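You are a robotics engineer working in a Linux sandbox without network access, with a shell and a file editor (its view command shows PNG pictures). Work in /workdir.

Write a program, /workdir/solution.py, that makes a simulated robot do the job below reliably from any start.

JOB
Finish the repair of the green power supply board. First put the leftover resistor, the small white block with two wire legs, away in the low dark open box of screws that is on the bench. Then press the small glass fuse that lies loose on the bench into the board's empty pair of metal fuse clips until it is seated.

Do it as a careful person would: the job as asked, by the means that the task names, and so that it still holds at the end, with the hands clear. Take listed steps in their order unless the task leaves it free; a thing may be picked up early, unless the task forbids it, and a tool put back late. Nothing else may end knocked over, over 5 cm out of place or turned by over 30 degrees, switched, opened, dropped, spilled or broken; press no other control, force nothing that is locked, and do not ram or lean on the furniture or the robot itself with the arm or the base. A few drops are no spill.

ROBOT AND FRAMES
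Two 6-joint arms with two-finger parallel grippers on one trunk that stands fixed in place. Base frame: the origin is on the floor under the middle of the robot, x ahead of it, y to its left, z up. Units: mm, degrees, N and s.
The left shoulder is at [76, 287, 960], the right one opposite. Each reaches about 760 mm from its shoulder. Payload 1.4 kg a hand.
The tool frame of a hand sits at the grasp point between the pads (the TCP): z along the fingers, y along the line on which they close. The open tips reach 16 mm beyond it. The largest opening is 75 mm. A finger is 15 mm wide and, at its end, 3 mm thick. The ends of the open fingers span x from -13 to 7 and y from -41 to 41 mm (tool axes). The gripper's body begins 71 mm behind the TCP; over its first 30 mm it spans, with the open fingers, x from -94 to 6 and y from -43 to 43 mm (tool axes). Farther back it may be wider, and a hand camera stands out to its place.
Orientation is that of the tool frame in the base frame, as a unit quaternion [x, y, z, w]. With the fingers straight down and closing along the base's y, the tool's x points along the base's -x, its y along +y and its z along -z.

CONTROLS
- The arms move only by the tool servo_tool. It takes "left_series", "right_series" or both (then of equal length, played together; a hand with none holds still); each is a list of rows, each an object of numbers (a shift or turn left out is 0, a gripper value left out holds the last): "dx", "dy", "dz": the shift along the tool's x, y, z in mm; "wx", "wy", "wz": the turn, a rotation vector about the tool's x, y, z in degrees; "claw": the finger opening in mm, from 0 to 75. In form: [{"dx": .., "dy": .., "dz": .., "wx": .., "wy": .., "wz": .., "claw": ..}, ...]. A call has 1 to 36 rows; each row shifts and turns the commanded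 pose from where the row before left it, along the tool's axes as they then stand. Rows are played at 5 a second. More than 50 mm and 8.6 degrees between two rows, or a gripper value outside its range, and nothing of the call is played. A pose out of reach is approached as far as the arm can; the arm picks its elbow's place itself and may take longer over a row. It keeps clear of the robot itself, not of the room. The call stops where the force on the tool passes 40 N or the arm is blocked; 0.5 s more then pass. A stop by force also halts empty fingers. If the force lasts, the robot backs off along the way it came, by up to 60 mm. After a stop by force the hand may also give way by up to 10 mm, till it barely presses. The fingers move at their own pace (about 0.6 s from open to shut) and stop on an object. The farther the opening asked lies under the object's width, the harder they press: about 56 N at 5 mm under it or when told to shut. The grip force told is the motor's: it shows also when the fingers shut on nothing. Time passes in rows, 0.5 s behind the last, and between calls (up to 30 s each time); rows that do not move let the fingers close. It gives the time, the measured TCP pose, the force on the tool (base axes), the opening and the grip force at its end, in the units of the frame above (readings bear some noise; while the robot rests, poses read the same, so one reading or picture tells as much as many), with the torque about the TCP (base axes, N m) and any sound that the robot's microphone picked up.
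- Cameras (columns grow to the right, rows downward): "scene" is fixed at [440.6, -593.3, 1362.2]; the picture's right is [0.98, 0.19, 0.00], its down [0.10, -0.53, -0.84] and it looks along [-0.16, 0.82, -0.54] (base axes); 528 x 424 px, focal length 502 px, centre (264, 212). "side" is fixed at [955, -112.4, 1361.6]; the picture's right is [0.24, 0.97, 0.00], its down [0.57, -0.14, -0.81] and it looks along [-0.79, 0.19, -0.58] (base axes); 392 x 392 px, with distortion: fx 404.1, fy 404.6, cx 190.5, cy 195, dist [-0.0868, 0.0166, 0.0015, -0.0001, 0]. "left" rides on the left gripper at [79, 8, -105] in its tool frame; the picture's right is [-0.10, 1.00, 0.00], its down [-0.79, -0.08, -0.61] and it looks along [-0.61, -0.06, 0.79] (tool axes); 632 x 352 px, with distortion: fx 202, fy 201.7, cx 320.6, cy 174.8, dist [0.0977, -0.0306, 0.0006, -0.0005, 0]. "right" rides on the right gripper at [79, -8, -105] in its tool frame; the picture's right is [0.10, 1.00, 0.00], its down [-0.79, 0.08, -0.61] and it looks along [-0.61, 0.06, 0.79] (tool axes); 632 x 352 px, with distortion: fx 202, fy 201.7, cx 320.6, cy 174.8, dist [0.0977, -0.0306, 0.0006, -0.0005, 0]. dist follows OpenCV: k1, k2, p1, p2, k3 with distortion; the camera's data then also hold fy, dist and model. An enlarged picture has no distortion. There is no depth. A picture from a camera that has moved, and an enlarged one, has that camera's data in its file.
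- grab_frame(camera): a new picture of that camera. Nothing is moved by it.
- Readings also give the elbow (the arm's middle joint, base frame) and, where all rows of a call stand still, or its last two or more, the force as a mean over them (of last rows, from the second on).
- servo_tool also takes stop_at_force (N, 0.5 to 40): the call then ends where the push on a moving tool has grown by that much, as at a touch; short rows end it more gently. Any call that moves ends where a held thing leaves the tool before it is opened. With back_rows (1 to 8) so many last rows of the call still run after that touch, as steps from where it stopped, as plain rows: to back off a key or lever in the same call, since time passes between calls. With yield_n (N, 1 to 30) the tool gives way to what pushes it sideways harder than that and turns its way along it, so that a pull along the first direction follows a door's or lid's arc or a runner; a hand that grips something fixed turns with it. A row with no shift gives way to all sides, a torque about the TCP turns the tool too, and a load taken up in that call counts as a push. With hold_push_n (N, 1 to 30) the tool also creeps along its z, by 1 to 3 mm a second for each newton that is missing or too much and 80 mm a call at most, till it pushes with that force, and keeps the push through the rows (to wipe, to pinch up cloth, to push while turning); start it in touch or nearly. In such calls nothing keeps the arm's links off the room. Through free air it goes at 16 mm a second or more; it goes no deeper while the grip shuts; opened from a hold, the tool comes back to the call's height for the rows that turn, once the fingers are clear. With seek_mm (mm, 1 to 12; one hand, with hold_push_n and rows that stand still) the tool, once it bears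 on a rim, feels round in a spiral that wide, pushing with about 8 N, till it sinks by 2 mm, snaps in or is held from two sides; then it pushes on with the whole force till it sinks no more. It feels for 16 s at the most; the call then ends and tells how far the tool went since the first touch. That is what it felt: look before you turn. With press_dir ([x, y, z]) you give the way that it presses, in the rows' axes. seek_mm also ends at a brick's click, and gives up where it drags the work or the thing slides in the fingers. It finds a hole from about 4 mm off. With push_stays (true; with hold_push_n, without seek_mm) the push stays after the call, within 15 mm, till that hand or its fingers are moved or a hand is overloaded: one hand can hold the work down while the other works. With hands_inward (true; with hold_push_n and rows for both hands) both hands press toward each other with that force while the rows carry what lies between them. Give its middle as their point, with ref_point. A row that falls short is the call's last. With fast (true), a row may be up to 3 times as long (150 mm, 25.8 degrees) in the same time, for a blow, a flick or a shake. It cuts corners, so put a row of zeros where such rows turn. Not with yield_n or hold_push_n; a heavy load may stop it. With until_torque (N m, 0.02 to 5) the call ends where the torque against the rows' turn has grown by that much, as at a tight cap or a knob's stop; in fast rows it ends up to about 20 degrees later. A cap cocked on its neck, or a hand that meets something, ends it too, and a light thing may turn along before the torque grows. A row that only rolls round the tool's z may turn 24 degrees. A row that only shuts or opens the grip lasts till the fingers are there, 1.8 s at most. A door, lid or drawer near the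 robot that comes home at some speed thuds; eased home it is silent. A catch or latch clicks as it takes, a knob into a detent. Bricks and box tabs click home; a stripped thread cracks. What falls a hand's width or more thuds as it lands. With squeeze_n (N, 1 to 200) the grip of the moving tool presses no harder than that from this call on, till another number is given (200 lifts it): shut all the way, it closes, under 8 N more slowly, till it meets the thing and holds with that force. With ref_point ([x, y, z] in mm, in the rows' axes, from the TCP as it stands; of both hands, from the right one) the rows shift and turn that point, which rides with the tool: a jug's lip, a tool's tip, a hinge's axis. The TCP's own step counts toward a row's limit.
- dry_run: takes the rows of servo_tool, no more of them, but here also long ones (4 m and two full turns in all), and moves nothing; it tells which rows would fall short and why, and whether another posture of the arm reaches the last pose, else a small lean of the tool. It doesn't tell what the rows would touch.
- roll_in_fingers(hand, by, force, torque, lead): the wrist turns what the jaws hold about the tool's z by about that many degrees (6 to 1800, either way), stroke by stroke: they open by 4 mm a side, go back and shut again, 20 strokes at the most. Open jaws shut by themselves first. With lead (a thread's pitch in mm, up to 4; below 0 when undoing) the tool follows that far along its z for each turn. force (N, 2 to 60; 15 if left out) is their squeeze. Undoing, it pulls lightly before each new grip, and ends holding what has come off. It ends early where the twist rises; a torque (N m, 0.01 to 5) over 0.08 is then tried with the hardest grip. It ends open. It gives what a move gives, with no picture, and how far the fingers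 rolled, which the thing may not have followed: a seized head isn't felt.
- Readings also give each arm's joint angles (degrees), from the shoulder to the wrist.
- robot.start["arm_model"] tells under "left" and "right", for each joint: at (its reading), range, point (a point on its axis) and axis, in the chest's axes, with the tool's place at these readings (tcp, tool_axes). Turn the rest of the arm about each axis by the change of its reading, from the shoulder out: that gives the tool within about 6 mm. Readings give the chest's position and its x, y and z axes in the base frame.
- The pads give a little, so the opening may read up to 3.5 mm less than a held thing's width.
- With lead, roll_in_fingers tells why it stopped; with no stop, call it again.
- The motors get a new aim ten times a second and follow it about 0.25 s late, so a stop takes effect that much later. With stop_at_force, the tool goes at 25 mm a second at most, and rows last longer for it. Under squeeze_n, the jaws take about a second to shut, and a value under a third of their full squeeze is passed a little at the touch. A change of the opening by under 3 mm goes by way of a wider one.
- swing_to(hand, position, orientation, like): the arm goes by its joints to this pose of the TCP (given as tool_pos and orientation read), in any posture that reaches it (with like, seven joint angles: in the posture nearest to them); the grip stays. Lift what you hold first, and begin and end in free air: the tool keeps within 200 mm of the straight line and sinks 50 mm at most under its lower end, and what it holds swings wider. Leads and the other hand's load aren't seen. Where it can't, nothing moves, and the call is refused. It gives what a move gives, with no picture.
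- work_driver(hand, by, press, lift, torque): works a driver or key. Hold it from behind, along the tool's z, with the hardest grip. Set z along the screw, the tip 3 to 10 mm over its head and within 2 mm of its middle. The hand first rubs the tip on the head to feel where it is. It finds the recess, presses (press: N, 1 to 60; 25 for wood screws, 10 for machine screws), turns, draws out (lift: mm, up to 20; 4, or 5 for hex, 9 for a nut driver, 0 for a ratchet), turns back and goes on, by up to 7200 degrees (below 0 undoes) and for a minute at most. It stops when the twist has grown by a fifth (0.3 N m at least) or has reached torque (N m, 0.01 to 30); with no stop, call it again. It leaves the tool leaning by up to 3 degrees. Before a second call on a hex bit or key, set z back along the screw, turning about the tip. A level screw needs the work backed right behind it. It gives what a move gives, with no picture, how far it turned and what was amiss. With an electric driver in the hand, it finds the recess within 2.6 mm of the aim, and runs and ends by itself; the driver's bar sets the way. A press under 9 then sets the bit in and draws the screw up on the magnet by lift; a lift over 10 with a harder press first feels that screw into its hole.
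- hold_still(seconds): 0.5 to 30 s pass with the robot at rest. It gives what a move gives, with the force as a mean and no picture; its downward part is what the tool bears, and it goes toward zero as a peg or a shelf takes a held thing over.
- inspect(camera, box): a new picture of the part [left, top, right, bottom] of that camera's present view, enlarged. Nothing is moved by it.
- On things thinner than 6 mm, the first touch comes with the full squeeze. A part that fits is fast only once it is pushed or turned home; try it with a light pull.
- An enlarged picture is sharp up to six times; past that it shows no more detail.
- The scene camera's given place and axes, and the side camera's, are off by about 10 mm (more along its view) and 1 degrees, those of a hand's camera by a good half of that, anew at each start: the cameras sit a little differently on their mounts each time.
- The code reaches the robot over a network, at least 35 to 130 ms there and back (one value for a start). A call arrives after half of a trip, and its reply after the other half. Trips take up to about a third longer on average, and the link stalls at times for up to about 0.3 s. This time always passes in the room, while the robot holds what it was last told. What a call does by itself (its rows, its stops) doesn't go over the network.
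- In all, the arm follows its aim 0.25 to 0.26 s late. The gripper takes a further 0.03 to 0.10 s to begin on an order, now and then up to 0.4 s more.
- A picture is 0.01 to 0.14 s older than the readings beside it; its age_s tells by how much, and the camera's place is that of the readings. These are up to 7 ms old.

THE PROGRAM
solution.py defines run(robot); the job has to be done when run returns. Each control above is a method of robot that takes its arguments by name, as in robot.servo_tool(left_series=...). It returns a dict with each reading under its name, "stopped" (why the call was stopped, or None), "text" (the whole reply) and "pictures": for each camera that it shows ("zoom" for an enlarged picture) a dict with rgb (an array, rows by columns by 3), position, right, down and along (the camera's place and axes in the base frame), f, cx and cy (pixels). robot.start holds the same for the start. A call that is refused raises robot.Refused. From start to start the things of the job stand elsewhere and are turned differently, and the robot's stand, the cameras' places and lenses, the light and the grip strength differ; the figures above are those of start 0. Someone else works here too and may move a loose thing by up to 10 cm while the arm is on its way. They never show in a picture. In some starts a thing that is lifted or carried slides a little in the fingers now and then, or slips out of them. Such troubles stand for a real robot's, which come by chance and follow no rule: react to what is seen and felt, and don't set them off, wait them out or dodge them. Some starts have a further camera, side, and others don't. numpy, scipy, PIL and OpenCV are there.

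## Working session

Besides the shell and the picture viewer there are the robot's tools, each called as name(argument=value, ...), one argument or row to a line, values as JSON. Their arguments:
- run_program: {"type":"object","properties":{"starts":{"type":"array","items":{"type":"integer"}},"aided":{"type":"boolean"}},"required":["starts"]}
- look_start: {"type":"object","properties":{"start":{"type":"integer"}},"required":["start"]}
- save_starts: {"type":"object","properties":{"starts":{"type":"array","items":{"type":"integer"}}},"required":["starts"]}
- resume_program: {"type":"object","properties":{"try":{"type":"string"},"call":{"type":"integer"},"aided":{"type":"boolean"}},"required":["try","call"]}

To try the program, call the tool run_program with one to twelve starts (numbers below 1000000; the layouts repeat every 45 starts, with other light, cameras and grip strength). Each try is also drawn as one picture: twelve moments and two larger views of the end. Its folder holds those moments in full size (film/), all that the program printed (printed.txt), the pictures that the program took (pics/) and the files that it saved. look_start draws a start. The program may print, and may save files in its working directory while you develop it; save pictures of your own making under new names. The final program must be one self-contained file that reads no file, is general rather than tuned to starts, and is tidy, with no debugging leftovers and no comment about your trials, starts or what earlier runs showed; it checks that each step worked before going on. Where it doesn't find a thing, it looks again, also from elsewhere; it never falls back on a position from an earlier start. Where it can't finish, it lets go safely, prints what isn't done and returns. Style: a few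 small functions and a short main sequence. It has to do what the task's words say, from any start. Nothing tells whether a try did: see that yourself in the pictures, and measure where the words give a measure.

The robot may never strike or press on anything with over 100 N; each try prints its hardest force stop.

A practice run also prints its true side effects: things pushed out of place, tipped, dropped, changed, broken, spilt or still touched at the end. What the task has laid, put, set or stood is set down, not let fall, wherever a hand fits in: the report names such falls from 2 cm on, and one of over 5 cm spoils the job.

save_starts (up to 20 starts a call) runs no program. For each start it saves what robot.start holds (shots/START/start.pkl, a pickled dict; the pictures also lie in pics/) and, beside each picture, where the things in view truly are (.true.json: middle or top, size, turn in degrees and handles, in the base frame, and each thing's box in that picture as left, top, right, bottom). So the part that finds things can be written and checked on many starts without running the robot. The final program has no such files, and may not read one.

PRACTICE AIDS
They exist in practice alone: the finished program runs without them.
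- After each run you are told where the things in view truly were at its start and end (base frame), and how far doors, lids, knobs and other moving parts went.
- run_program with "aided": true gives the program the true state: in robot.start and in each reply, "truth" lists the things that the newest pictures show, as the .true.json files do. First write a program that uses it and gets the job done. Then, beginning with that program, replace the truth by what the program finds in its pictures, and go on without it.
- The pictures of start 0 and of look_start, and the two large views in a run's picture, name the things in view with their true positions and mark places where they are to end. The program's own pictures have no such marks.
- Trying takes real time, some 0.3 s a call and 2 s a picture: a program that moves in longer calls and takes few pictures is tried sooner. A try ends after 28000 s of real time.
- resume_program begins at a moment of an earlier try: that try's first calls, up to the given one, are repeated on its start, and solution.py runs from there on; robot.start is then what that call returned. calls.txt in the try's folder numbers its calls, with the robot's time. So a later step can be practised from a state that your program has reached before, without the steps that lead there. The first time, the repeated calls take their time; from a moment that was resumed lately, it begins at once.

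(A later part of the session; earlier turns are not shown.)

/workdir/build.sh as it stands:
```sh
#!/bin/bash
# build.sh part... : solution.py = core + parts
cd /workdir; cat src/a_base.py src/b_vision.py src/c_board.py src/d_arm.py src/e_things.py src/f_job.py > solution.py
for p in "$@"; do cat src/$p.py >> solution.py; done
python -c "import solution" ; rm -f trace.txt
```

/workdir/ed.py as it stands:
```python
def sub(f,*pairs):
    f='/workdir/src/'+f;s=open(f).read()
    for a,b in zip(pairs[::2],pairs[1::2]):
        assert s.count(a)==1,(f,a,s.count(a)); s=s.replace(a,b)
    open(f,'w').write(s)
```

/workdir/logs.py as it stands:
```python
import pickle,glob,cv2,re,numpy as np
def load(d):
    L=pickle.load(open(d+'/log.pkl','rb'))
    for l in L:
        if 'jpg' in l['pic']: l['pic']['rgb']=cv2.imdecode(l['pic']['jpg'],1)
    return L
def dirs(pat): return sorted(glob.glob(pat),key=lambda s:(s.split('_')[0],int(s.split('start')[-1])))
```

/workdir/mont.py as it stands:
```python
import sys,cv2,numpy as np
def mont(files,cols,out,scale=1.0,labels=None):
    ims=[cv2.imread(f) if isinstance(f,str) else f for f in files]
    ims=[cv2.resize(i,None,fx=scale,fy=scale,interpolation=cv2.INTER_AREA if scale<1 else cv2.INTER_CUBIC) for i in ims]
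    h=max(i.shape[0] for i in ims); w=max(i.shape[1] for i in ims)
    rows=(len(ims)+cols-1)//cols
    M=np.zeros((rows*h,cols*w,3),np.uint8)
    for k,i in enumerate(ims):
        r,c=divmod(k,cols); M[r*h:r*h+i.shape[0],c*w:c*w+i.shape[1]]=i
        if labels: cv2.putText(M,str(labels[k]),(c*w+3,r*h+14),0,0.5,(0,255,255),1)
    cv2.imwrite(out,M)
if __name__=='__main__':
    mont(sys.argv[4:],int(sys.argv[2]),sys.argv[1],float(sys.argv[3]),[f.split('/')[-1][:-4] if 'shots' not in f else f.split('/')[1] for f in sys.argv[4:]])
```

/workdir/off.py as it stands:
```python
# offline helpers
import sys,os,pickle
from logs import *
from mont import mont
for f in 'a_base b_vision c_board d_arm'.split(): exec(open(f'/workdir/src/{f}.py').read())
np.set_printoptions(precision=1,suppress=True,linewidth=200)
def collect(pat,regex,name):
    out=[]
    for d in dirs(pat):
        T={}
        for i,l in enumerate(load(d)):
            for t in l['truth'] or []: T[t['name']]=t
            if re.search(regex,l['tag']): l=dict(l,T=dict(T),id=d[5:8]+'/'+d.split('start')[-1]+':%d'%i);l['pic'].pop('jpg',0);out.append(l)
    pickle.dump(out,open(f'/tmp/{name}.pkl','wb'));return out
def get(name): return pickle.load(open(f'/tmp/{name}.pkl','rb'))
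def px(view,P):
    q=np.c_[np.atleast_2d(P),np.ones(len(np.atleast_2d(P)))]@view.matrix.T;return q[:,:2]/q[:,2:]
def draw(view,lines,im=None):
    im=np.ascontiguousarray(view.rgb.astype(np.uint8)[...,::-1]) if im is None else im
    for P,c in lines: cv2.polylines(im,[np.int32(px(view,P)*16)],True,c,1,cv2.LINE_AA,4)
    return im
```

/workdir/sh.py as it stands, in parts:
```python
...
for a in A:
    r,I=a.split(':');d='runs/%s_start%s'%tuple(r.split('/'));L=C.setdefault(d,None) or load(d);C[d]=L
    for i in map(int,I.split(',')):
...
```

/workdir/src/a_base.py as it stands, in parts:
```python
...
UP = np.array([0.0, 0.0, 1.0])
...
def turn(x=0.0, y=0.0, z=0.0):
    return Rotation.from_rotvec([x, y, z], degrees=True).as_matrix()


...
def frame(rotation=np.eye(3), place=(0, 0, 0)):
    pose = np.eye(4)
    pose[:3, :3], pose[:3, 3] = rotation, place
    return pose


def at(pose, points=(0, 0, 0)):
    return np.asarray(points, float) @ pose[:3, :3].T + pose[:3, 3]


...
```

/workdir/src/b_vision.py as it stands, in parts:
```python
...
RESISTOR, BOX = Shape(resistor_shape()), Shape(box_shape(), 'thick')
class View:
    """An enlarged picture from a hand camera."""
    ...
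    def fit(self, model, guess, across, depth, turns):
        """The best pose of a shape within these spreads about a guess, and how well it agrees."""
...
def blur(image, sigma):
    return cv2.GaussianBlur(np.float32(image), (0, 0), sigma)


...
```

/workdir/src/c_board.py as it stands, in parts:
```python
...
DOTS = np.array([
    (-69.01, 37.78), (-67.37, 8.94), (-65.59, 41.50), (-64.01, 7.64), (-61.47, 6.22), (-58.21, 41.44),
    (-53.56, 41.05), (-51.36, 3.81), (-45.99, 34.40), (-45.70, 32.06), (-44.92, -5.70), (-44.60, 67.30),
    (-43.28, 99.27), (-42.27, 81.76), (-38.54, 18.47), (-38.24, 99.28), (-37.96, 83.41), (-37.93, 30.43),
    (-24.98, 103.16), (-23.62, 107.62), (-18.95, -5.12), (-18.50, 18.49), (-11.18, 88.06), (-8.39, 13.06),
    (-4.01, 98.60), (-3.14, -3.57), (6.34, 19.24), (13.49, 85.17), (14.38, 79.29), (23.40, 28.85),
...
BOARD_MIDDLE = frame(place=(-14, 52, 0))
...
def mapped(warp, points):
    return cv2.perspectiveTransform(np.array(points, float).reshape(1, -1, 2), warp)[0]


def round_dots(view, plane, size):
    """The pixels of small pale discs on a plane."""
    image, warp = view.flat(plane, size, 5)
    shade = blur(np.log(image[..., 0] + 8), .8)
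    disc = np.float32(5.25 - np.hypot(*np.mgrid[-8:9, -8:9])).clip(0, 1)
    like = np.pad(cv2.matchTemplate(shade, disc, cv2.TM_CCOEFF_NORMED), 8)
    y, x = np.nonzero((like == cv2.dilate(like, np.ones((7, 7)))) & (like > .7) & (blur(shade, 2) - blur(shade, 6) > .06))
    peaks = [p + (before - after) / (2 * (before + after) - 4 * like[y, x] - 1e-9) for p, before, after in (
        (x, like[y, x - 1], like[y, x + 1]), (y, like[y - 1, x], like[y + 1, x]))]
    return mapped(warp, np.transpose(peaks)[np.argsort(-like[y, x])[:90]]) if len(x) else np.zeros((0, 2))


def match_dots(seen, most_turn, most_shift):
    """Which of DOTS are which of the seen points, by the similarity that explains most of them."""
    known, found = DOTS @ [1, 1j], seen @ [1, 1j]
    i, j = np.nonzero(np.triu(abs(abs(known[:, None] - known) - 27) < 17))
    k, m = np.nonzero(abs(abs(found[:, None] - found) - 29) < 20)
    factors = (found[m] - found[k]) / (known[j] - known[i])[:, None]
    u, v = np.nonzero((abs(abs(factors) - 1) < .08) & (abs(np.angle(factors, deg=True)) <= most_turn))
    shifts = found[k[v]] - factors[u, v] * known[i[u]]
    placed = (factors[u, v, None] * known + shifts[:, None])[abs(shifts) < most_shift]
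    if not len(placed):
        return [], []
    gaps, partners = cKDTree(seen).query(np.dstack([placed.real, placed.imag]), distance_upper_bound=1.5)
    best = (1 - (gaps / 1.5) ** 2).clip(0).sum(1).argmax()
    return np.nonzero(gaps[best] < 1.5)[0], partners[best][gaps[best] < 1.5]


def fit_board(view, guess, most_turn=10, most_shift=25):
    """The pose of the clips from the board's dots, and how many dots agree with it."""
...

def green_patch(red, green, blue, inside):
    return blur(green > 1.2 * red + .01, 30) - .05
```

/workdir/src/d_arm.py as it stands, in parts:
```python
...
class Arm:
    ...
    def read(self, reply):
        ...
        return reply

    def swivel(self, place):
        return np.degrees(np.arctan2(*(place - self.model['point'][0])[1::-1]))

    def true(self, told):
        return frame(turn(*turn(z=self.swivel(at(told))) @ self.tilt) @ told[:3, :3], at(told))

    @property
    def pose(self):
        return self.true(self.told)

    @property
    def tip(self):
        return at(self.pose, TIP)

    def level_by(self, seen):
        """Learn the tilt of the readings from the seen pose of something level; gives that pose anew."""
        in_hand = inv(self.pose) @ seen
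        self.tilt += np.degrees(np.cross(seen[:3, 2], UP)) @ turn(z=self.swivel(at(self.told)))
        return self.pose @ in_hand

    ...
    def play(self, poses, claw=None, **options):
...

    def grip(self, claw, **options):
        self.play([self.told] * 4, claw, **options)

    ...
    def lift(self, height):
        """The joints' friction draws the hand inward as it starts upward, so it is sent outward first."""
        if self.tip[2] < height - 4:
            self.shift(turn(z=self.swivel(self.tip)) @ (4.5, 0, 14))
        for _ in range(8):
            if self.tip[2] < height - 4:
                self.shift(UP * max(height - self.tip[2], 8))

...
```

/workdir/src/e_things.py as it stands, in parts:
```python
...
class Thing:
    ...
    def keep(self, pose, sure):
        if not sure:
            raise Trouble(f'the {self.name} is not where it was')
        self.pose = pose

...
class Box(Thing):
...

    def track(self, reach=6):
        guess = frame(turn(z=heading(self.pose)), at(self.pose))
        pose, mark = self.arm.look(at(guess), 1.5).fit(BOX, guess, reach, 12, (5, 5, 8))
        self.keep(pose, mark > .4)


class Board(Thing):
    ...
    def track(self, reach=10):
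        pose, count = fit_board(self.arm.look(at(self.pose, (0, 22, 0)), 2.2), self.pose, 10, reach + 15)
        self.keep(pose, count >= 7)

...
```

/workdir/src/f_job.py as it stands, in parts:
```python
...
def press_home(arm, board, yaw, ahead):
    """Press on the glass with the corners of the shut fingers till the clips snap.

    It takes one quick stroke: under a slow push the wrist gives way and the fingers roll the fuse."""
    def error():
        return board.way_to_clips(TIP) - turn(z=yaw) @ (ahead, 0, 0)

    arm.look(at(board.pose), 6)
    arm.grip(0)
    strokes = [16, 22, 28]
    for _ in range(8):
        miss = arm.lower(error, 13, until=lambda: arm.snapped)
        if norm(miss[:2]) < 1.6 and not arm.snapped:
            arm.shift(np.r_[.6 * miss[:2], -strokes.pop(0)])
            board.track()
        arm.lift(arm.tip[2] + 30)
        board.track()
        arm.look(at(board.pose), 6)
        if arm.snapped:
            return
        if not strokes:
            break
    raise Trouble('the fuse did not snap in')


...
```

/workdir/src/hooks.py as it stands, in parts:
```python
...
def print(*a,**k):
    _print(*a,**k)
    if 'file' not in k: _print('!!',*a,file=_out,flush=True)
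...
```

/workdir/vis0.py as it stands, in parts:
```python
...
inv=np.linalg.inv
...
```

```bash
cd /workdir && sed -i 's/(like > .7)/(like > .62)/' src/c_board.py && cat > vdots.py <<'EOF'
exec(open('off.py').read())
ims=[]
for a in sys.argv[1:]:
    r,I=a.split(':');L=load('runs/%s_start%s'%tuple(r.split('/')))
    for i in map(int,I.split(',')):
        l=L[i];v=View(l['pic'],l['camera']);f=l['fits'][-1];p,n=fit_board(v,f[1],*f[2])
        im=np.ascontiguousarray(((v.rgb/255)**.6*255).astype(np.uint8)[...,::-1])
        for q in px(v,at(p,np.c_[DOTS,np.zeros(len(DOTS))])): cv2.circle(im,tuple(np.int32(q)),7,(0,0,255),1)
        for q in round_dots(v,p@BOARD_MIDDLE,(175,155)): cv2.circle(im,tuple(np.int32(q)),4,(255,255,0),1)
        cv2.putText(im,'%s:%d n=%d'%(r,i,n),(5,25),0,.8,(0,255,255),2);ims.append(im)
while len(ims)%2: ims.append(ims[0]*0)
cv2.imwrite('v/a.png',np.vstack([np.hstack(ims[k:k+2]) for k in range(0,len(ims),2)]))
EOF
python vdots.py 035/25:76,77,94 035/1:113
```

```text
(no output)
```

View /workdir/v/a.png

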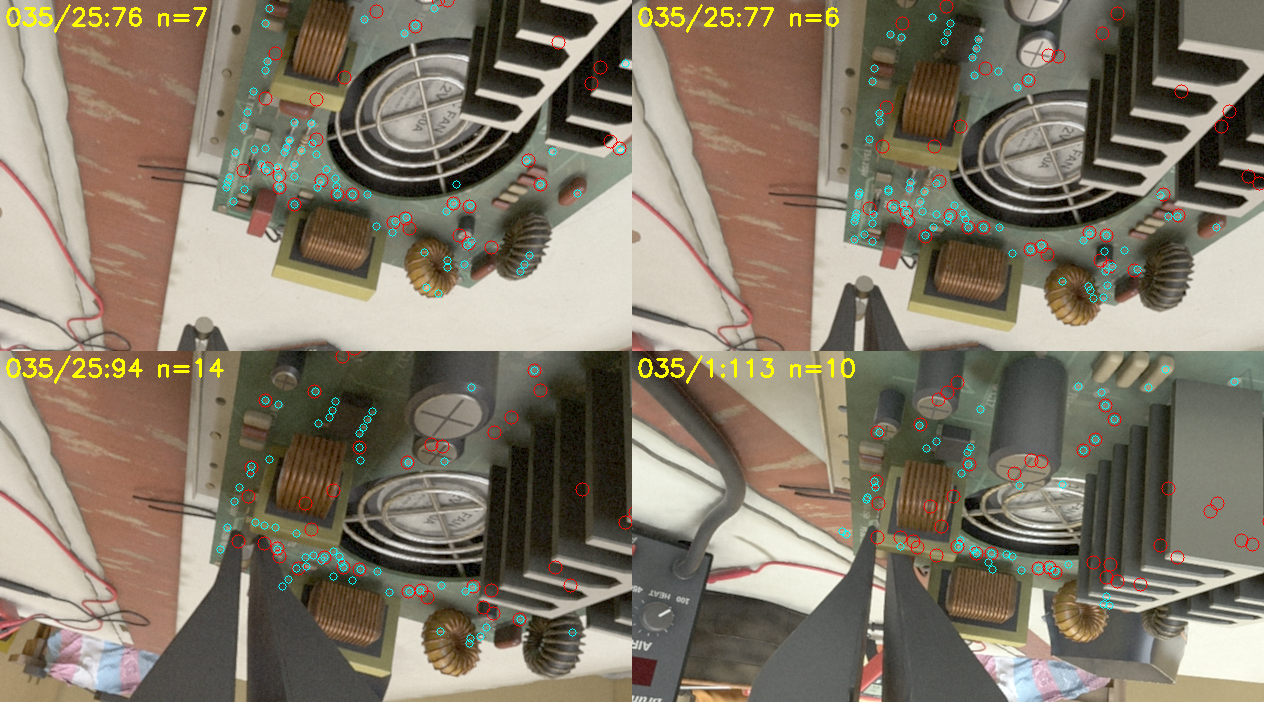

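```bash
cd /workdir && cp src/c_board.py /tmp/c_old.py && python - <<'EOF'
s=open('src/c_board.py').read()
a=s.index("def match_dots");b=s.index("def green_patch")
s=s[:a]+'''def on_board(view, board, pixels):
    return mapped(inv((view.matrix @ board)[:, [0, 1, 3]]), pixels)


def match_dots(seen, most_turn, most_shift):
    """Guesses which of DOTS are which of the seen points, from the similarities that explain most of them."""
    known, found = DOTS @ [1, 1j], seen @ [1, 1j]
    i, j = np.nonzero(np.triu(abs(abs(known[:, None] - known) - 27) < 17))
    k, m = np.nonzero(abs(abs(found[:, None] - found) - 29) < 20)
    factors = (found[m] - found[k]) / (known[j] - known[i])[:, None]
    u, v = np.nonzero((abs(abs(factors) - 1) < .12) & (abs(np.angle(factors, deg=True)) <= most_turn))
    shifts = found[k[v]] - factors[u, v] * known[i[u]]
    placed = (factors[u, v, None] * known + shifts[:, None])[abs(shifts) < most_shift]
    gaps, partners = cKDTree(seen).query(np.dstack([placed.real, placed.imag]), distance_upper_bound=1.5)
    order = np.argsort(-(1 - (gaps / 1.5) ** 2).clip(0).sum(1))
    return [(np.nonzero(gaps[n] < 1.5)[0], partners[n][gaps[n] < 1.5]) for n in order[:30]]


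def settle_match(view, pixels, i, j):
    for gate in (1.5, 1.5, 1, .6, .35):
        if len(set(i)) < 5:
            return None, 0
        pairs = np.c_[DOTS[i], np.zeros(len(i))], pixels[j], view.lens, None
        _, spin, shift = cv2.solvePnP(*pairs, flags=cv2.SOLVEPNP_SQPNP)
        spin, shift = cv2.solvePnPRefineLM(*pairs, spin, shift)
        board = view.camera @ frame(cv2.Rodrigues(spin)[0], shift.ravel())
        i, j = np.nonzero(norm(DOTS[:, None] - on_board(view, board, pixels), axis=2) < gate)
    return board, len(i) if board[2, 2] > .97 else 0


def fit_board(view, board, most_turn=10, most_shift=25):
    """The pose of the clips from the board's dots, and how many dots agree with it."""
    for limits in ((most_turn, most_shift), (3, 3)):
        pixels = round_dots(view, board @ BOARD_MIDDLE, (175, 155) if limits[0] < 90 else (240, 240))
        matches = match_dots(on_board(view, board, pixels), *limits) if len(pixels) > 5 else []
        pose, count = max((settle_match(view, pixels, *match) for match in matches),
                          key=lambda found: found[1], default=(None, 0))
        if not count:
            break
        board = pose
    return board, count


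def greenish(red, green):
    return green > 1.07 * red + .005


def green_patch(red, green, blue, inside):
    return blur(greenish(red, green), 30) - .03

'''
open('src/c_board.py','w').write(s)
EOF
cat > tdots2.py <<'EOF'
exec(open('off.py').read())
import time
F=[]
for d in dirs('runs/035_*')+['runs/032_start25','runs/032_start12']:
    L=load(d);k=0
    for i,l in enumerate(L):
        for f in l['fits']:
            if f[0]=='BOARD' and f[2][0]==10:
                k+=1
                if k<4 or k%6==0 and k<30: F.append((d[5:],i,View(l['pic'],l['camera']),f))
ref=[fit_board(v,f[1],*f[2]) for d,i,v,f in F];print([r[1] for r in ref])
for name in ('/tmp/c_old.py','src/c_board.py'):
    exec(open(name).read());rng=np.random.default_rng(1);bad=[];t=time.time()
    for (d,i,v,f),(p0,n0) in zip(F,ref):
        for rep in range(3):
            e=v.eye;g=frame(place=e+rng.normal(0,4,3))@frame(turn(*rng.normal(0,2,3)))@frame(place=-e)@p0
            p,n=fit_board(v,g,10,40)
            if norm(at(inv(p0)@p))>1 or n<7: bad.append((d,i,n0,n,round(norm(at(inv(p0)@p)),1)))
    print(name,len(bad),'of',3*len(F),bad,(time.time()-t)/3/len(F))
EOF
python tdots2.py
```

```text
[21, 21, 20, 17, 13, 17, 14, 26, 27, 27, 25, 22, 23, 25, 31, 24, 24, 21, 17, 18, 28, 24, 25, 23, 22, 17, 23, 18, 21, 21, 22, 16, 19, 20, 21, 20, 20, 15, 18, 24, 25, 26, 22, 18, 21, 26, 24, 24, 22, 16, 17, 22, 20, 21, 19, 14, 11, 16, 23, 21, 21, 18, 15, 15]
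/tmp/c_old.py 50 of 192 [('035_start1', 100, 20, 7, np.float64(3.5)), ('035_start1', 100, 20, 7, np.float64(2.9)), ('035_start1', 103, 17, 0, np.float64(9.6)), ('035_start1', 117, 17, 3, np.float64(36.7)), ('035_start1', 124, 14, 5, np.float64(1.7)), ('035_start1', 124, 14, 0, np.float64(17.5)), ('035_start2', 84, 22, 0, np.float64(17.2)), ('035_start2', 91, 23, 7, np.float64(3.7)), ('035_start3', 85, 24, 0, np.float64(17.8)), ('035_start3', 85, 24, 0, np.float64(11.6)), ('035_start3', 86, 24, 6, np.float64(34.8)), ('035_start3', 103, 18, 9, np.float64(2.3)), ('035_start4', 83, 22, 7, np.float64(4.0)), ('035_start4', 83, 22, 7, np.float64(4.1)), ('035_start4', 96, 23, 6, np.float64(3.5)), ('035_start4', 96, 23, 8, np.float64(2.0)), ('035_start23', 78, 21, 8, np.float64(3.7)), ('035_start23', 78, 21, 9, np.float64(3.3)), ('035_start23', 79, 21, 0, np.float64(12.9)), ('035_start23', 82, 22, 5, np.float64(3.2)), ('035_start23', 82, 22, 0, np.float64(11.5)), ('035_start23', 89, 16, 6, np.float64(1.6)), ('035_start23', 96, 19, 6, np.float64(3.7)), ('035_start23', 96, 19, 0, np.float64(14.0)), ('035_start25', 77, 21, 6, np.float64(2.7)), ('035_start25', 77, 21, 0, np.float64(19.5)), ('035_start25', 80, 20, 0, np.float64(19.4)), ('035_start25', 83, 20, 7, np.float64(5.8)), ('035_start25', 83, 20, 5, np.float64(6.4)), ('035_start25', 97, 18, 7, np.float64(3.0)), ('035_start25', 97, 18, 0, np.float64(11.8)), ('035_start28', 85, 25, 6, np.float64(4.0)), ('035_start28', 103, 21, 0, np.float64(13.6)), ('035_start28', 103, 21, 0, np.float64(17.1)), ('035_start34', 86, 24, 3, np.float64(13.8)), ('035_start34', 89, 22, 6, np.float64(2.7)), ('035_start34', 89, 22, 7, np.float64(2.7)), ('035_start34', 96, 16, 5, np.float64(3.1)), ('032_start25', 69, 21, 6, np.float64(2.9)), ('032_start25',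 69, 21, 7, np.float64(5.8)), ('032_start25', 72, 19, 7, np.float64(5.6)), ('032_start25', 79, 14, 0, np.float64(15.2)), ('032_start25', 85, 11, 0, np.float64(11.7)), ('032_start25', 91, 16, 0, np.float64(19.2)), ('032_start12', 52, 23, 9, np.float64(3.1)), ('032_start12', 53, 21, 0, np.float64(19.8)), ('032_start12', 54, 21, 6, np.float64(2.4)), ('032_start12', 57, 18, 7, np.float64(2.9)), ('032_start12', 64, 15, 6, np.float64(2.2)), ('032_start12', 71, 15, 0, np.float64(7.3))] 0.05710399771730105
src/c_board.py 5 of 192 [('035_start1', 124, 14, 6, np.float64(67.6)), ('035_start3', 85, 24, 4, np.float64(45.5)), ('035_start23', 96, 19, 5, np.float64(4.6)), ('032_start25', 91, 16, 0, np.float64(31.8)), ('032_start12', 53, 21, 0, np.float64(33.1))] 0.18283578753471375
```

```bash
cd /workdir && python - <<'EOF'
from ed import sub
sub('c_board.py','for limits in ((most_turn, most_shift), (3, 3)):','for limits in ((most_turn, most_shift), (10, 25)):')
sub('e_things.py','self.keep(pose, count >= 7)','self.keep(pose, count >= 9)',
 '''fit(BOX, guess, reach, 12, (5, 5, 8))
        self.keep(pose, mark > .4)''','''fit(BOX, guess, reach, 12, (6, 6, 8))
        self.keep(pose, mark > .4)''','def track(self, reach=6):','def track(self, reach=9):')
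sub('d_arm.py','''        """The joints' friction draws the hand inward as it starts upward, so it is sent outward first."""
        if self.tip[2] < height - 4:
            self.shift(turn(z=self.swivel(self.tip)) @ (4.5, 0, 14))
''','''        """With a bent elbow, friction draws the hand inward as it starts upward, so it is sent outward first."""
        if self.tip[2] < height - 4:
            self.shift(14 * UP + np.clip((self.joints[2] - 38) / 4, 0, 4.5) * self.outward)
''','''    def level_by(self''','''    @property
    def outward(self):
        return turn(z=self.swivel(self.tip))[:, 0]

    def level_by(self''','''    def grip(self''','''    def stroke(self, way, depth):
        """One quick move to a touch and a push beyond it, slanted inward as the soft joints give way outward."""
        touch = frame(place=way) @ self.told
        self.play([touch, frame(place=-depth * (UP + .45 * self.outward)) @ touch])

    def grip(self''')
sub('f_job.py','strokes = [16, 22, 28]','strokes = [20, 28, 36]','arm.shift(np.r_[.6 * miss[:2], -strokes.pop(0)])','arm.stroke(miss * (.6, .6, 1) + 7 * UP, strokes.pop(0))')
EOF
python tdots2.py | tail -1 | cut -c1-400; ./build.sh hooks
```

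```text
src/c_board.py 4 of 192 [('035_start1', 124, 14, 6, np.float64(67.6)), ('035_start3', 85, 24, 5, np.float64(34.2)), ('032_start25', 91, 16, 4, np.float64(27.0)), ('032_start12', 53, 21, 5, np.float64(22.8))] 0.18483266234397888
```

run_program(
  starts=[1,13,14,15,16,17,18,19,20,21,22,24],
  aided=true,
)

```text
start 1: the program ran to its end; ended at 195 s after 293 calls; force stops 0; side effects: none; picture: runs/036_start1/film.png
truly, at the start (base frame, mm): power resistor middle [424.0, 61.0, 784.0], turned 142.0 degrees; box of wood screws middle [579.0, 188.0, 806.0], turned -82.0 degrees; power supply board middle [587.0, -22.0, 813.0], turned 55.0 degrees; glass fuse middle [490.0, -180.0, 783.0], turned -90.0 degrees; fan rotor middle [582.0, -18.0, 797.0], turned to -0.0 degrees (shut 0.0, open 360.0)
truly, at the end (base frame, mm): power resistor middle [585.0, 181.0, 787.0], turned 99.0 degrees; box of wood screws middle [579.0, 188.0, 806.0], turned -82.0 degrees; power supply board middle [586.0, -22.0, 813.0], turned 55.0 degrees; glass fuse middle [630.0, -37.0, 819.0], turned -125.0 degrees; fan rotor middle [581.0, -18.0, 797.0], turned to 0.2 degrees (shut 0.0, open 360.0); board wire middle [684.0, 21.0, 790.0]; board wire middle [680.0, 29.0, 790.0]; air gun hose middle [777.0, -106.0, 811.0]; air heat knob middle [866.0, 36.0, 848.0], turned to 0.0 degrees (shut 0.0, open 270.0); iron cord middle [802.0, -211.0, 788.0]; air flow knob middle [884.0, -11.0, 848.0], turned to 135.0 degrees (shut 0.0, open 270.0); air switch middle [886.0, 11.0, 809.0], turned to -12.0 degrees (shut -12.0, open 12.0); iron heat knob middle [901.0, -58.0, 848.0], turned to 0.0 degrees (shut 0.0, open 270.0); iron switch middle [900.0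, -26.0, 809.0], turned to -12.0 degrees (shut -12.0, open 12.0); test probe middle [941.0, 133.0, 787.0], turned 11.0 degrees; hot air gun middle [1000.0, -87.0, 896.0], turned 21.0 degrees
truly, parts that move: fan rotor turns from 0 (shut) to 360 (open) degrees: -0 at the start, -0 to 0.2 on the way, 0.2 at the end; left bench drawer slides from 0 (shut) to 300 (open) mm: 0 at the start, 0 to 0 on the way, 0 at the end; air heat knob turns from 0 (shut) to 270 (open) degrees: 0 at the start, 0 to 0 on the way, 0 at the end; air flow knob turns from 0 (shut) to 270 (open) degrees: 135 at the start, 135 to 135 on the way, 135 at the end; iron heat knob turns from 0 (shut) to 270 (open) degrees: 0 at the start, 0 to 0 on the way, 0 at the end; air switch turns from -12 (shut) to 12 (open) degrees: -12 at the start, -12 to -12 on the way, -12 at the end; iron switch turns from -12 (shut) to 12 (open) degrees: -12 at the start, -12 to -12 on the way, -12 at the end; right bench drawer slides from 0 (shut) to 300 (open) mm: 0 at the start, 0 to 0 on the way, 0 at the end
put_away_resistor: the box is not where it was
seat_fuse: the fuse did not snap in
Not done: the fuse did not snap in

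start 13: the program ran to its end; ended at 183 s after 247 calls; force stops 0; side effects: none; picture: runs/036_start13/film.png
truly, at the start (base frame, mm): power resistor middle [458.0, 185.0, 784.0], turned 104.0 degrees; box of wood screws middle [565.0, 244.0, 806.0], turned -91.0 degrees; power supply board middle [457.0, -66.0, 813.0], turned -91.0 degrees; board wire middle [399.0, -156.0, 790.0]; board wire middle [407.0, -160.0, 792.0]; fan rotor middle [463.0, -66.0, 797.0], turned to 0.0 degrees (shut 0.0, open 360.0); glass fuse middle [490.0, -180.0, 783.0], turned -90.0 degrees
truly, at the end (base frame, mm): power resistor middle [565.0, 238.0, 787.0], turned 89.0 degrees; box of wood screws middle [565.0, 244.0, 806.0], turned -91.0 degrees; power supply board middle [457.0, -66.0, 813.0], turned -91.0 degrees; board wire middle [407.0, -160.0, 792.0]; board wire middle [399.0, -156.0, 790.0]; glass fuse middle [413.0, -80.0, 819.0], turned -90.0 degrees
truly, parts that move: fan rotor turns from 0 (shut) to 360 (open) degrees: 0 at the start, 0 to 0 on the way, 0 at the end; left bench drawer slides from 0 (shut) to 300 (open) mm: 0 at the start, 0 to 0 on the way, 0 at the end; air heat knob turns from 0 (shut) to 270 (open) degrees: 0 at the start, 0 to 0 on the way, 0 at the end; air switch turns from -12 (shut) to 12 (open) degrees: -12 at the start, -12 to -12 on the way, -12 at the end; air flow knob turns from 0 (shut) to 270 (open) degrees: 135 at the start, 135 to 135 on the way, 135 at the end; iron switch turns from -12 (shut) to 12 (open) degrees: -12 at the start, -12 to -12 on the way, -12 at the end; right bench drawer slides from 0 (shut) to 300 (open) mm: 0 at the start, 0 to 0 on the way, 0 at the end; iron heat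 knob turns from 0 (shut) to 270 (open) degrees: 0 at the start, 0 to 0 on the way, 0 at the end
Done.

start 14: the program ran to its end; ended at 197 s after 261 calls; force stops 0; side effects: none; picture: runs/036_start14/film.png
truly, at the start (base frame, mm): power resistor middle [423.0, 261.0, 784.0], turned -103.0 degrees; box of wood screws middle [555.0, 148.0, 806.0], turned -8.0 degrees; power supply board middle [414.0, -56.0, 813.0], turned -17.0 degrees; fan rotor middle [415.0, -50.0, 797.0], turned to -0.0 degrees (shut 0.0, open 360.0); glass fuse middle [440.0, -180.0, 783.0], turned -90.0 degrees; board wire middle [484.0, -137.0, 792.0]; board wire middle [491.0, -130.0, 792.0]
truly, at the end (base frame, mm): power resistor middle [564.0, 146.0, 787.0], turned 172.0 degrees; box of wood screws middle [555.0, 148.0, 806.0], turned -8.0 degrees; power supply board middle [414.0, -56.0, 813.0], turned -17.0 degrees; glass fuse middle [415.0, -102.0, 819.0], turned 163.0 degrees; board wire middle [484.0, -137.0, 792.0]; board wire middle [491.0, -130.0, 792.0]; fan rotor middle [415.0, -50.0, 797.0], turned to -0.0 degrees (shut 0.0, open 360.0); right bench drawer middle [531.0, -375.0, 666.0], slid to 0.0 (shut 0.0, open 300.0)
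truly, parts that move: fan rotor turns from 0 (shut) to 360 (open) degrees: -0 at the start, -0 to -0 on the way, -0 at the end; right bench drawer slides from 0 (shut) to 300 (open) mm: 0 at the start, 0 to 0 on the way, 0 at the end; left bench drawer slides from 0 (shut) to 300 (open) mm: 0 at the start, 0 to 0 on the way, 0 at the end; air heat knob turns from 0 (shut) to 270 (open) degrees: 0 at the start, 0 to 0 on the way, 0 at the end; air flow knob turns from 0 (shut) to 270 (open) degrees: 135 at the start, 135 to 135 on the way, 135 at the end; iron heat knob turns from 0 (shut) to 270 (open) degrees: 0 at the start, 0 to 0 on the way, 0 at the end; air switch turns from -12 (shut) to 12 (open) degrees: -12 at the start, -12 to -12 on the way, -12 at the end; iron switch turns from -12 (shut) to 12 (open) degrees: -12 at the start, -12 to -12 on the way, -12 at the end
Done.

start 15: the program ran to its end; ended at 172 s after 244 calls; force stops 0; side effects: none; picture: runs/036_start15/film.png
truly, at the start (base frame, mm): power resistor middle [475.0, 218.0, 784.0], turned 107.0 degrees; box of wood screws middle [585.0, 343.0, 806.0], turned 110.0 degrees; power supply board middle [477.0, 25.0, 813.0], turned -10.0 degrees; fan rotor middle [478.0, 31.0, 797.0], turned to -0.0 degrees (shut 0.0, open 360.0); glass fuse middle [490.0, -130.0, 783.0], turned -90.0 degrees; board wire middle [556.0, -48.0, 792.0]; board wire middle [561.0, -40.0, 792.0]
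truly, at the end (base frame, mm): power resistor middle [594.0, 343.0, 787.0], turned 109.0 degrees; box of wood screws middle [585.0, 343.0, 806.0], turned 110.0 degrees; power supply board middle [477.0, 25.0, 813.0], turned -10.0 degrees
truly, parts that move: fan rotor turns from 0 (shut) to 360 (open) degrees: -0 at the start, -0 to -0 on the way, 0 at the end; left bench drawer slides from 0 (shut) to 300 (open) mm: 0 at the start, 0 to 0 on the way, 0 at the end; air heat knob turns from 0 (shut) to 270 (open) degrees: 0 at the start, 0 to 0 on the way, 0 at the end; air flow knob turns from 0 (shut) to 270 (open) degrees: 135 at the start, 135 to 135 on the way, 135 at the end; air switch turns from -12 (shut) to 12 (open) degrees: -12 at the start, -12 to -12 on the way, -12 at the end; range dial turns from 0 (shut) to 324 (open) degrees: 252 at the start, 252 to 252 on the way, 252 at the end; right bench drawer slides from 0 (shut) to 300 (open) mm: 0 at the start, 0 to 0 on the way, 0 at the end; iron heat knob turns from 0 (shut) to 270 (open) degrees: 0 at the start, 0 to 0 on the way, 0 at the end
Done.

start 16: the program ran to its end; ended at 198 s after 294 calls; force stops 0; side effects: none; picture: runs/036_start16/film.png
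truly, at the start (base frame, mm): power resistor middle [312.0, 196.0, 784.0], turned -143.0 degrees; box of wood screws middle [423.0, 159.0, 806.0], turned -175.0 degrees; power supply board middle [488.0, 12.0, 813.0], turned -103.0 degrees; board wire middle [412.0, -64.0, 792.0]; board wire middle [419.0, -70.0, 792.0]; fan rotor middle [494.0, 10.0, 797.0], turned to -0.0 degrees (shut 0.0, open 360.0)
truly, at the end (base frame, mm): power resistor middle [434.0, 160.0, 787.0], turned -175.0 degrees; box of wood screws middle [423.0, 159.0, 806.0], turned -175.0 degrees; power supply board middle [488.0, 12.0, 813.0], turned -103.0 degrees; glass fuse middle [442.0, 8.0, 819.0], turned -103.0 degrees; fan rotor middle [494.0, 10.0, 797.0], turned to -0.1 degrees (shut 0.0, open 360.0); board wire middle [412.0, -64.0, 792.0]; board wire middle [419.0, -70.0, 792.0]; air gun hose middle [677.0, -56.0, 811.0]; iron cord middle [702.0, -161.0, 788.0]; air heat knob middle [766.0, 86.0, 848.0], turned to 0.0 degrees (shut 0.0, open 270.0); air flow knob middle [784.0, 39.0, 848.0], turned to 135.0 degrees (shut 0.0, open 270.0); air switch middle [786.0, 61.0, 809.0], turned to -12.0 degrees (shut -12.0, open 12.0); iron heat knob middle [801.0, -7.0, 848.0], turned to 0.0 degrees (shut 0.0, open 270.0); iron switch middle [800.0, 24.0, 809.0], turned to -12.0 degrees (shut -12.0, open 12.0); right bench drawer middle [481.0, -325.0, 666.0], slid to 0.0 (shut 0.0, open 300.0); left bench drawer middle [481.0, 385.0, 666.0], slid to 0.0 (shut 0.0, open 300.0)
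truly, parts that move: fan rotor turns from 0 (shut) to 360 (open) degrees: -0 at the start, -0.1 to -0 on the way, -0.1 at the end; right bench drawer slides from 0 (shut) to 300 (open) mm: 0 at the start, 0 to 0 on the way, 0 at the end; left bench drawer slides from 0 (shut) to 300 (open) mm: 0 at the start, 0 to 0 on the way, 0 at the end; air heat knob turns from 0 (shut) to 270 (open) degrees: 0 at the start, 0 to 0 on the way, 0 at the end; air flow knob turns from 0 (shut) to 270 (open) degrees: 135 at the start, 135 to 135 on the way, 135 at the end; iron heat knob turns from 0 (shut) to 270 (open) degrees: 0 at the start, 0 to 0 on the way, 0 at the end; iron switch turns from -12 (shut) to 12 (open) degrees: -12 at the start, -12 to -12 on the way, -12 at the end; alcohol spray bottle trigger turns from 0 (shut) to 20 (open) degrees: -0 at the start, -0 to -0 on the way, -0 at the end
seat_fuse: the fuse did not snap in
Not done: the fuse did not snap in

start 17: the program ran to its end; ended at 196 s after 289 calls; force stops 0; side effects: none; picture: runs/036_start17/film.png
truly, at the start (base frame, mm): power resistor middle [420.0, 171.0, 784.0], turned 72.0 degrees; box of wood screws middle [443.0, 323.0, 806.0], turned 178.0 degrees; power supply board middle [509.0, -6.0, 813.0], turned -158.0 degrees; board wire middle [403.0, 4.0, 792.0]; board wire middle [403.0, 13.0, 792.0]; glass fuse middle [440.0, -130.0, 783.0], turned -90.0 degrees; fan rotor middle [511.0, -11.0, 797.0], turned to -0.0 degrees (shut 0.0, open 360.0); left bench drawer middle [531.0, 385.0, 666.0], slid to 0.0 (shut 0.0, open 300.0)
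truly, at the end (base frame, mm): power resistor middle [456.0, 324.0, 787.0], turned -180.0 degrees; box of wood screws middle [443.0, 323.0, 806.0], turned 178.0 degrees; power supply board middle [509.0, -6.0, 813.0], turned -158.0 degrees; left bench drawer middle [531.0, 385.0, 666.0], slid to 0.0 (shut 0.0, open 300.0); right bench drawer middle [531.0, -325.0, 666.0], slid to 0.0 (shut 0.0, open 300.0)
truly, parts that move: fan rotor turns from 0 (shut) to 360 (open) degrees: -0 at the start, -0 to -0 on the way, 0 at the end; left bench drawer slides from 0 (shut) to 300 (open) mm: 0 at the start, 0 to 0 on the way, 0 at the end; air heat knob turns from 0 (shut) to 270 (open) degrees: 0 at the start, 0 to 0 on the way, 0 at the end; air flow knob turns from 0 (shut) to 270 (open) degrees: 135 at the start, 135 to 135 on the way, 135 at the end; right bench drawer slides from 0 (shut) to 300 (open) mm: 0 at the start, 0 to 0 on the way, 0 at the end; iron heat knob turns from 0 (shut) to 270 (open) degrees: 0 at the start, 0 to 0 on the way, 0 at the end; iron switch turns from -12 (shut) to 12 (open) degrees: -12 at the start, -12 to -12 on the way, -12 at the end
Done.

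start 18: the program ran to its end; ended at 187 s after 241 calls; force stops 0; side effects: none; picture: runs/036_start18/film.png
truly, at the start (base frame, mm): power resistor middle [391.0, 58.0, 784.0], turned -162.0 degrees; box of wood screws middle [464.0, 292.0, 806.0], turned -163.0 degrees; power supply board middle [454.0, -71.0, 813.0], turned 170.0 degrees; glass fuse middle [440.0, -180.0, 783.0], turned -90.0 degrees; board wire middle [370.0, -6.0, 792.0]; fan rotor middle [453.0, -77.0, 797.0], turned to -0.0 degrees (shut 0.0, open 360.0); board wire middle [376.0, 2.0, 792.0]
truly, at the end (base frame, mm): power resistor middle [468.0, 292.0, 787.0], turned -163.0 degrees; box of wood screws middle [464.0, 292.0, 806.0], turned -163.0 degrees; power supply board middle [454.0, -71.0, 813.0], turned 170.0 degrees; fan rotor middle [453.0, -77.0, 797.0], turned to 0.0 degrees (shut 0.0, open 360.0); right bench drawer middle [531.0, -375.0, 666.0], slid to 0.0 (shut 0.0, open 300.0)
truly, parts that move: fan rotor turns from 0 (shut) to 360 (open) degrees: -0 at the start, -0 to -0 on the way, 0 at the end; right bench drawer slides from 0 (shut) to 300 (open) mm: 0 at the start, 0 to 0 on the way, 0 at the end; left bench drawer slides from 0 (shut) to 300 (open) mm: 0 at the start, 0 to 0 on the way, 0 at the end; air heat knob turns from 0 (shut) to 270 (open) degrees: 0 at the start, 0 to 0 on the way, 0 at the end; iron heat knob turns from 0 (shut) to 270 (open) degrees: 0 at the start, 0 to 0 on the way, 0 at the end
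Done.

start 19: the program ran to its end; ended at 176 s after 236 calls; force stops 0; side effects: none; picture: runs/036_start19/film.png
truly, at the start (base frame, mm): power resistor middle [389.0, 166.0, 784.0], turned -150.0 degrees; box of wood screws middle [543.0, 229.0, 806.0], turned 124.0 degrees; power supply board middle [527.0, -53.0, 813.0], turned -8.0 degrees; glass fuse middle [440.0, -180.0, 783.0], turned -90.0 degrees; fan rotor middle [528.0, -47.0, 797.0], turned to -0.0 degrees (shut 0.0, open 360.0); board wire middle [608.0, -123.0, 792.0]; board wire middle [614.0, -115.0, 792.0]
truly, at the end (base frame, mm): power resistor middle [548.0, 221.0, 787.0], turned 124.0 degrees; box of wood screws middle [543.0, 229.0, 806.0], turned 124.0 degrees; power supply board middle [527.0, -53.0, 813.0], turned -8.0 degrees; right bench drawer middle [531.0, -375.0, 666.0], slid to 0.0 (shut 0.0, open 300.0)
truly, parts that move: fan rotor turns from 0 (shut) to 360 (open) degrees: -0 at the start, -0 to -0 on the way, -0 at the end; right bench drawer slides from 0 (shut) to 300 (open) mm: 0 at the start, 0 to 0 on the way, 0 at the end; left bench drawer slides from 0 (shut) to 300 (open) mm: 0 at the start, 0 to 0 on the way, 0 at the end; air heat knob turns from 0 (shut) to 270 (open) degrees: 0 at the start, 0 to 0 on the way, 0 at the end; air flow knob turns from 0 (shut) to 270 (open) degrees: 135 at the start, 135 to 135 on the way, 135 at the end; iron heat knob turns from 0 (shut) to 270 (open) degrees: 0 at the start, 0 to 0 on the way, 0 at the end; air switch turns from -12 (shut) to 12 (open) degrees: -12 at the start, -12 to -12 on the way, -12 at the end; alcohol spray bottle trigger turns from 0 (shut) to 20 (open)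 degrees: -0 at the start, -0 to -0 on the way, -0 at the end
Done.

start 20: the program ran to its end; ended at 175 s after 237 calls; force stops 0; side effects: none; picture: runs/036_start20/film.png
truly, at the start (base frame, mm): power resistor middle [366.0, 117.0, 784.0], turned 31.0 degrees; box of wood screws middle [548.0, 267.0, 806.0], turned 113.0 degrees; power supply board middle [461.0, 6.0, 813.0], turned -177.0 degrees; board wire middle [363.0, 50.0, 792.0]; board wire middle [367.0, 59.0, 792.0]; fan rotor middle [461.0, 0.0, 797.0], turned to -0.0 degrees (shut 0.0, open 360.0)
truly, at the end (base frame, mm): power resistor middle [549.0, 264.0, 787.0], turned -67.0 degrees; box of wood screws middle [548.0, 267.0, 806.0], turned 113.0 degrees; power supply board middle [461.0, 6.0, 813.0], turned -177.0 degrees; board wire middle [367.0, 59.0, 792.0]; board wire middle [363.0, 50.0, 792.0]; glass fuse middle [444.0, 49.0, 819.0], turned -177.0 degrees; right bench drawer middle [531.0, -375.0, 666.0], slid to 0.0 (shut 0.0, open 300.0); left bench drawer middle [531.0, 335.0, 666.0], slid to 0.0 (shut 0.0, open 300.0)
truly, parts that move: fan rotor turns from 0 (shut) to 360 (open) degrees: -0 at the start, -0 to -0 on the way, 0 at the end; right bench drawer slides from 0 (shut) to 300 (open) mm: 0 at the start, 0 to 0 on the way, 0 at the end; left bench drawer slides from 0 (shut) to 300 (open) mm: 0 at the start, 0 to 0 on the way, 0 at the end; air heat knob turns from 0 (shut) to 270 (open) degrees: 0 at the start, 0 to 0 on the way, 0 at the end; air switch turns from -12 (shut) to 12 (open) degrees: -12 at the start, -12 to -12 on the way, -12 at the end; air flow knob turns from 0 (shut) to 270 (open) degrees: 135 at the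 start, 135 to 135 on the way, 135 at the end; iron heat knob turns from 0 (shut) to 270 (open) degrees: 0 at the start, 0 to 0 on the way, 0 at the end; iron switch turns from -12 (shut) to 12 (open) degrees: -12 at the start, -12 to -12 on the way, -12 at the end
Done.

start 21: the program ran to its end; ended at 202 s after 274 calls; force stops 0; side effects: none; picture: runs/036_start21/film.png
truly, at the start (base frame, mm): power resistor middle [329.0, 281.0, 784.0], turned 78.0 degrees; box of wood screws middle [542.0, 257.0, 806.0], turned -34.0 degrees; power supply board middle [451.0, -18.0, 813.0], turned 70.0 degrees; glass fuse middle [390.0, -180.0, 783.0], turned -90.0 degrees; right bench drawer middle [481.0, -375.0, 666.0], slid to 0.0 (shut 0.0, open 300.0); fan rotor middle [445.0, -16.0, 797.0], turned to 0.0 degrees (shut 0.0, open 360.0); charging plug middle [669.0, -398.0, 784.0], turned -165.0 degrees; iron cord middle [702.0, -211.0, 788.0]; air gun hose middle [677.0, -106.0, 811.0]; board wire middle [530.0, 54.0, 792.0]; board wire middle [536.0, 47.0, 792.0]; mobile phone middle [690.0, -475.0, 784.0], turned -165.0 degrees; left bench drawer middle [481.0, 335.0, 666.0], slid to 0.0 (shut 0.0, open 300.0)
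truly, at the end (base frame, mm): power resistor middle [555.0, 248.0, 787.0], turned -28.0 degrees; box of wood screws middle [542.0, 257.0, 806.0], turned -34.0 degrees; power supply board middle [451.0, -18.0, 813.0], turned 70.0 degrees; right bench drawer middle [481.0, -375.0, 666.0], slid to 0.0 (shut 0.0, open 300.0); left bench drawer middle [481.0, 335.0, 666.0], slid to 0.0 (shut 0.0, open 300.0)
truly, parts that move: right bench drawer slides from 0 (shut) to 300 (open) mm: 0 at the start, 0 to 0 on the way, 0 at the end; fan rotor turns from 0 (shut) to 360 (open) degrees: 0 at the start, 0 to 0 on the way, 0 at the end; left bench drawer slides from 0 (shut) to 300 (open) mm: 0 at the start, 0 to 0 on the way, 0 at the end; range dial turns from 0 (shut) to 324 (open) degrees: 252 at the start, 252 to 252 on the way, 252 at the end; air heat knob turns from 0 (shut) to 270 (open) degrees: 0 at the start, 0 to 0 on the way, 0 at the end; air switch turns from -12 (shut) to 12 (open) degrees: -12 at the start, -12 to -12 on the way, -12 at the end; air flow knob turns from 0 (shut) to 270 (open) degrees: 135 at the start, 135 to 135 on the way, 135 at the end; iron switch turns from -12 (shut) to 12 (open) degrees: -12 at the start, -12 to -12 on the way, -12 at the end
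put_away_resistor: the box is not where it was
Done.

start 22: the program ran to its end; ended at 185 s after 242 calls; force stops 0; side effects: none; picture: runs/036_start22/film.png
truly, at the start (base frame, mm): power resistor middle [366.0, 137.0, 784.0], turned -174.0 degrees; box of wood screws middle [504.0, 236.0, 806.0], turned 25.0 degrees; power supply board middle [481.0, -95.0, 813.0], turned -140.0 degrees; board wire middle [374.0, -108.0, 792.0]; board wire middle [376.0, -118.0, 792.0]; fan rotor middle [485.0, -100.0, 797.0], turned to 0.0 degrees (shut 0.0, open 360.0)
truly, at the end (base frame, mm): power resistor middle [509.0, 238.0, 787.0], turned -155.0 degrees; box of wood screws middle [504.0, 236.0, 806.0], turned 25.0 degrees; power supply board middle [481.0, -95.0, 813.0], turned -140.0 degrees; board wire middle [376.0, -118.0, 792.0]; board wire middle [374.0, -108.0, 792.0]; glass fuse middle [442.0, -70.0, 819.0], turned -140.0 degrees; fan rotor middle [485.0, -100.0, 797.0], turned to 0.0 degrees (shut 0.0, open 360.0); right bench drawer middle [531.0, -425.0, 666.0], slid to 0.0 (shut 0.0, open 300.0)
truly, parts that move: fan rotor turns from 0 (shut) to 360 (open) degrees: 0 at the start, 0 to 0 on the way, 0 at the end; right bench drawer slides from 0 (shut) to 300 (open) mm: 0 at the start, 0 to 0 on the way, 0 at the end; left bench drawer slides from 0 (shut) to 300 (open) mm: 0 at the start, 0 to 0 on the way, 0 at the end; air heat knob turns from 0 (shut) to 270 (open) degrees: 0 at the start, 0 to 0 on the way, 0 at the end; air switch turns from -12 (shut) to 12 (open) degrees: -12 at the start, -12 to -12 on the way, -12 at the end; air flow knob turns from 0 (shut) to 270 (open) degrees: 135 at the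 start, 135 to 135 on the way, 135 at the end; iron switch turns from -12 (shut) to 12 (open) degrees: -12 at the start, -12 to -12 on the way, -12 at the end
Done.

start 24: the program ran to its end; ended at 199 s after 256 calls; force stops 0; side effects: none; picture: runs/036_start24/film.png
truly, at the start (base frame, mm): power resistor middle [432.0, 201.0, 784.0], turned 81.0 degrees; box of wood screws middle [560.0, 135.0, 806.0], turned -54.0 degrees; power supply board middle [481.0, -34.0, 813.0], turned -167.0 degrees; board wire middle [378.0, -8.0, 792.0]; board wire middle [380.0, 1.0, 792.0]; fan rotor middle [483.0, -40.0, 797.0], turned to -0.0 degrees (shut 0.0, open 360.0)
truly, at the end (base frame, mm): power resistor middle [566.0, 126.0, 787.0], turned 126.0 degrees; box of wood screws middle [560.0, 135.0, 806.0], turned -54.0 degrees; power supply board middle [481.0, -34.0, 813.0], turned -167.0 degrees; right bench drawer middle [531.0, -375.0, 666.0], slid to 0.0 (shut 0.0, open 300.0)
truly, parts that move: fan rotor turns from 0 (shut) to 360 (open) degrees: -0 at the start, -0 to 0.1 on the way, 0.1 at the end; right bench drawer slides from 0 (shut) to 300 (open) mm: 0 at the start, 0 to 0 on the way, 0 at the end; left bench drawer slides from 0 (shut) to 300 (open) mm: 0 at the start, 0 to 0 on the way, 0 at the end; air heat knob turns from 0 (shut) to 270 (open) degrees: 0 at the start, 0 to 0 on the way, 0 at the end; air flow knob turns from 0 (shut) to 270 (open) degrees: 135 at the start, 135 to 135 on the way, 135 at the end; iron heat knob turns from 0 (shut) to 270 (open) degrees: 0 at the start, 0 to 0 on the way, 0 at the end; air switch turns from -12 (shut) to 12 (open) degrees: -12 at the start, -12 to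 -12 on the way, -12 at the end; iron switch turns from -12 (shut) to 12 (open) degrees: -12 at the start, -12 to -12 on the way, -12 at the end
put_away_resistor: the box is not where it was
Done.
```

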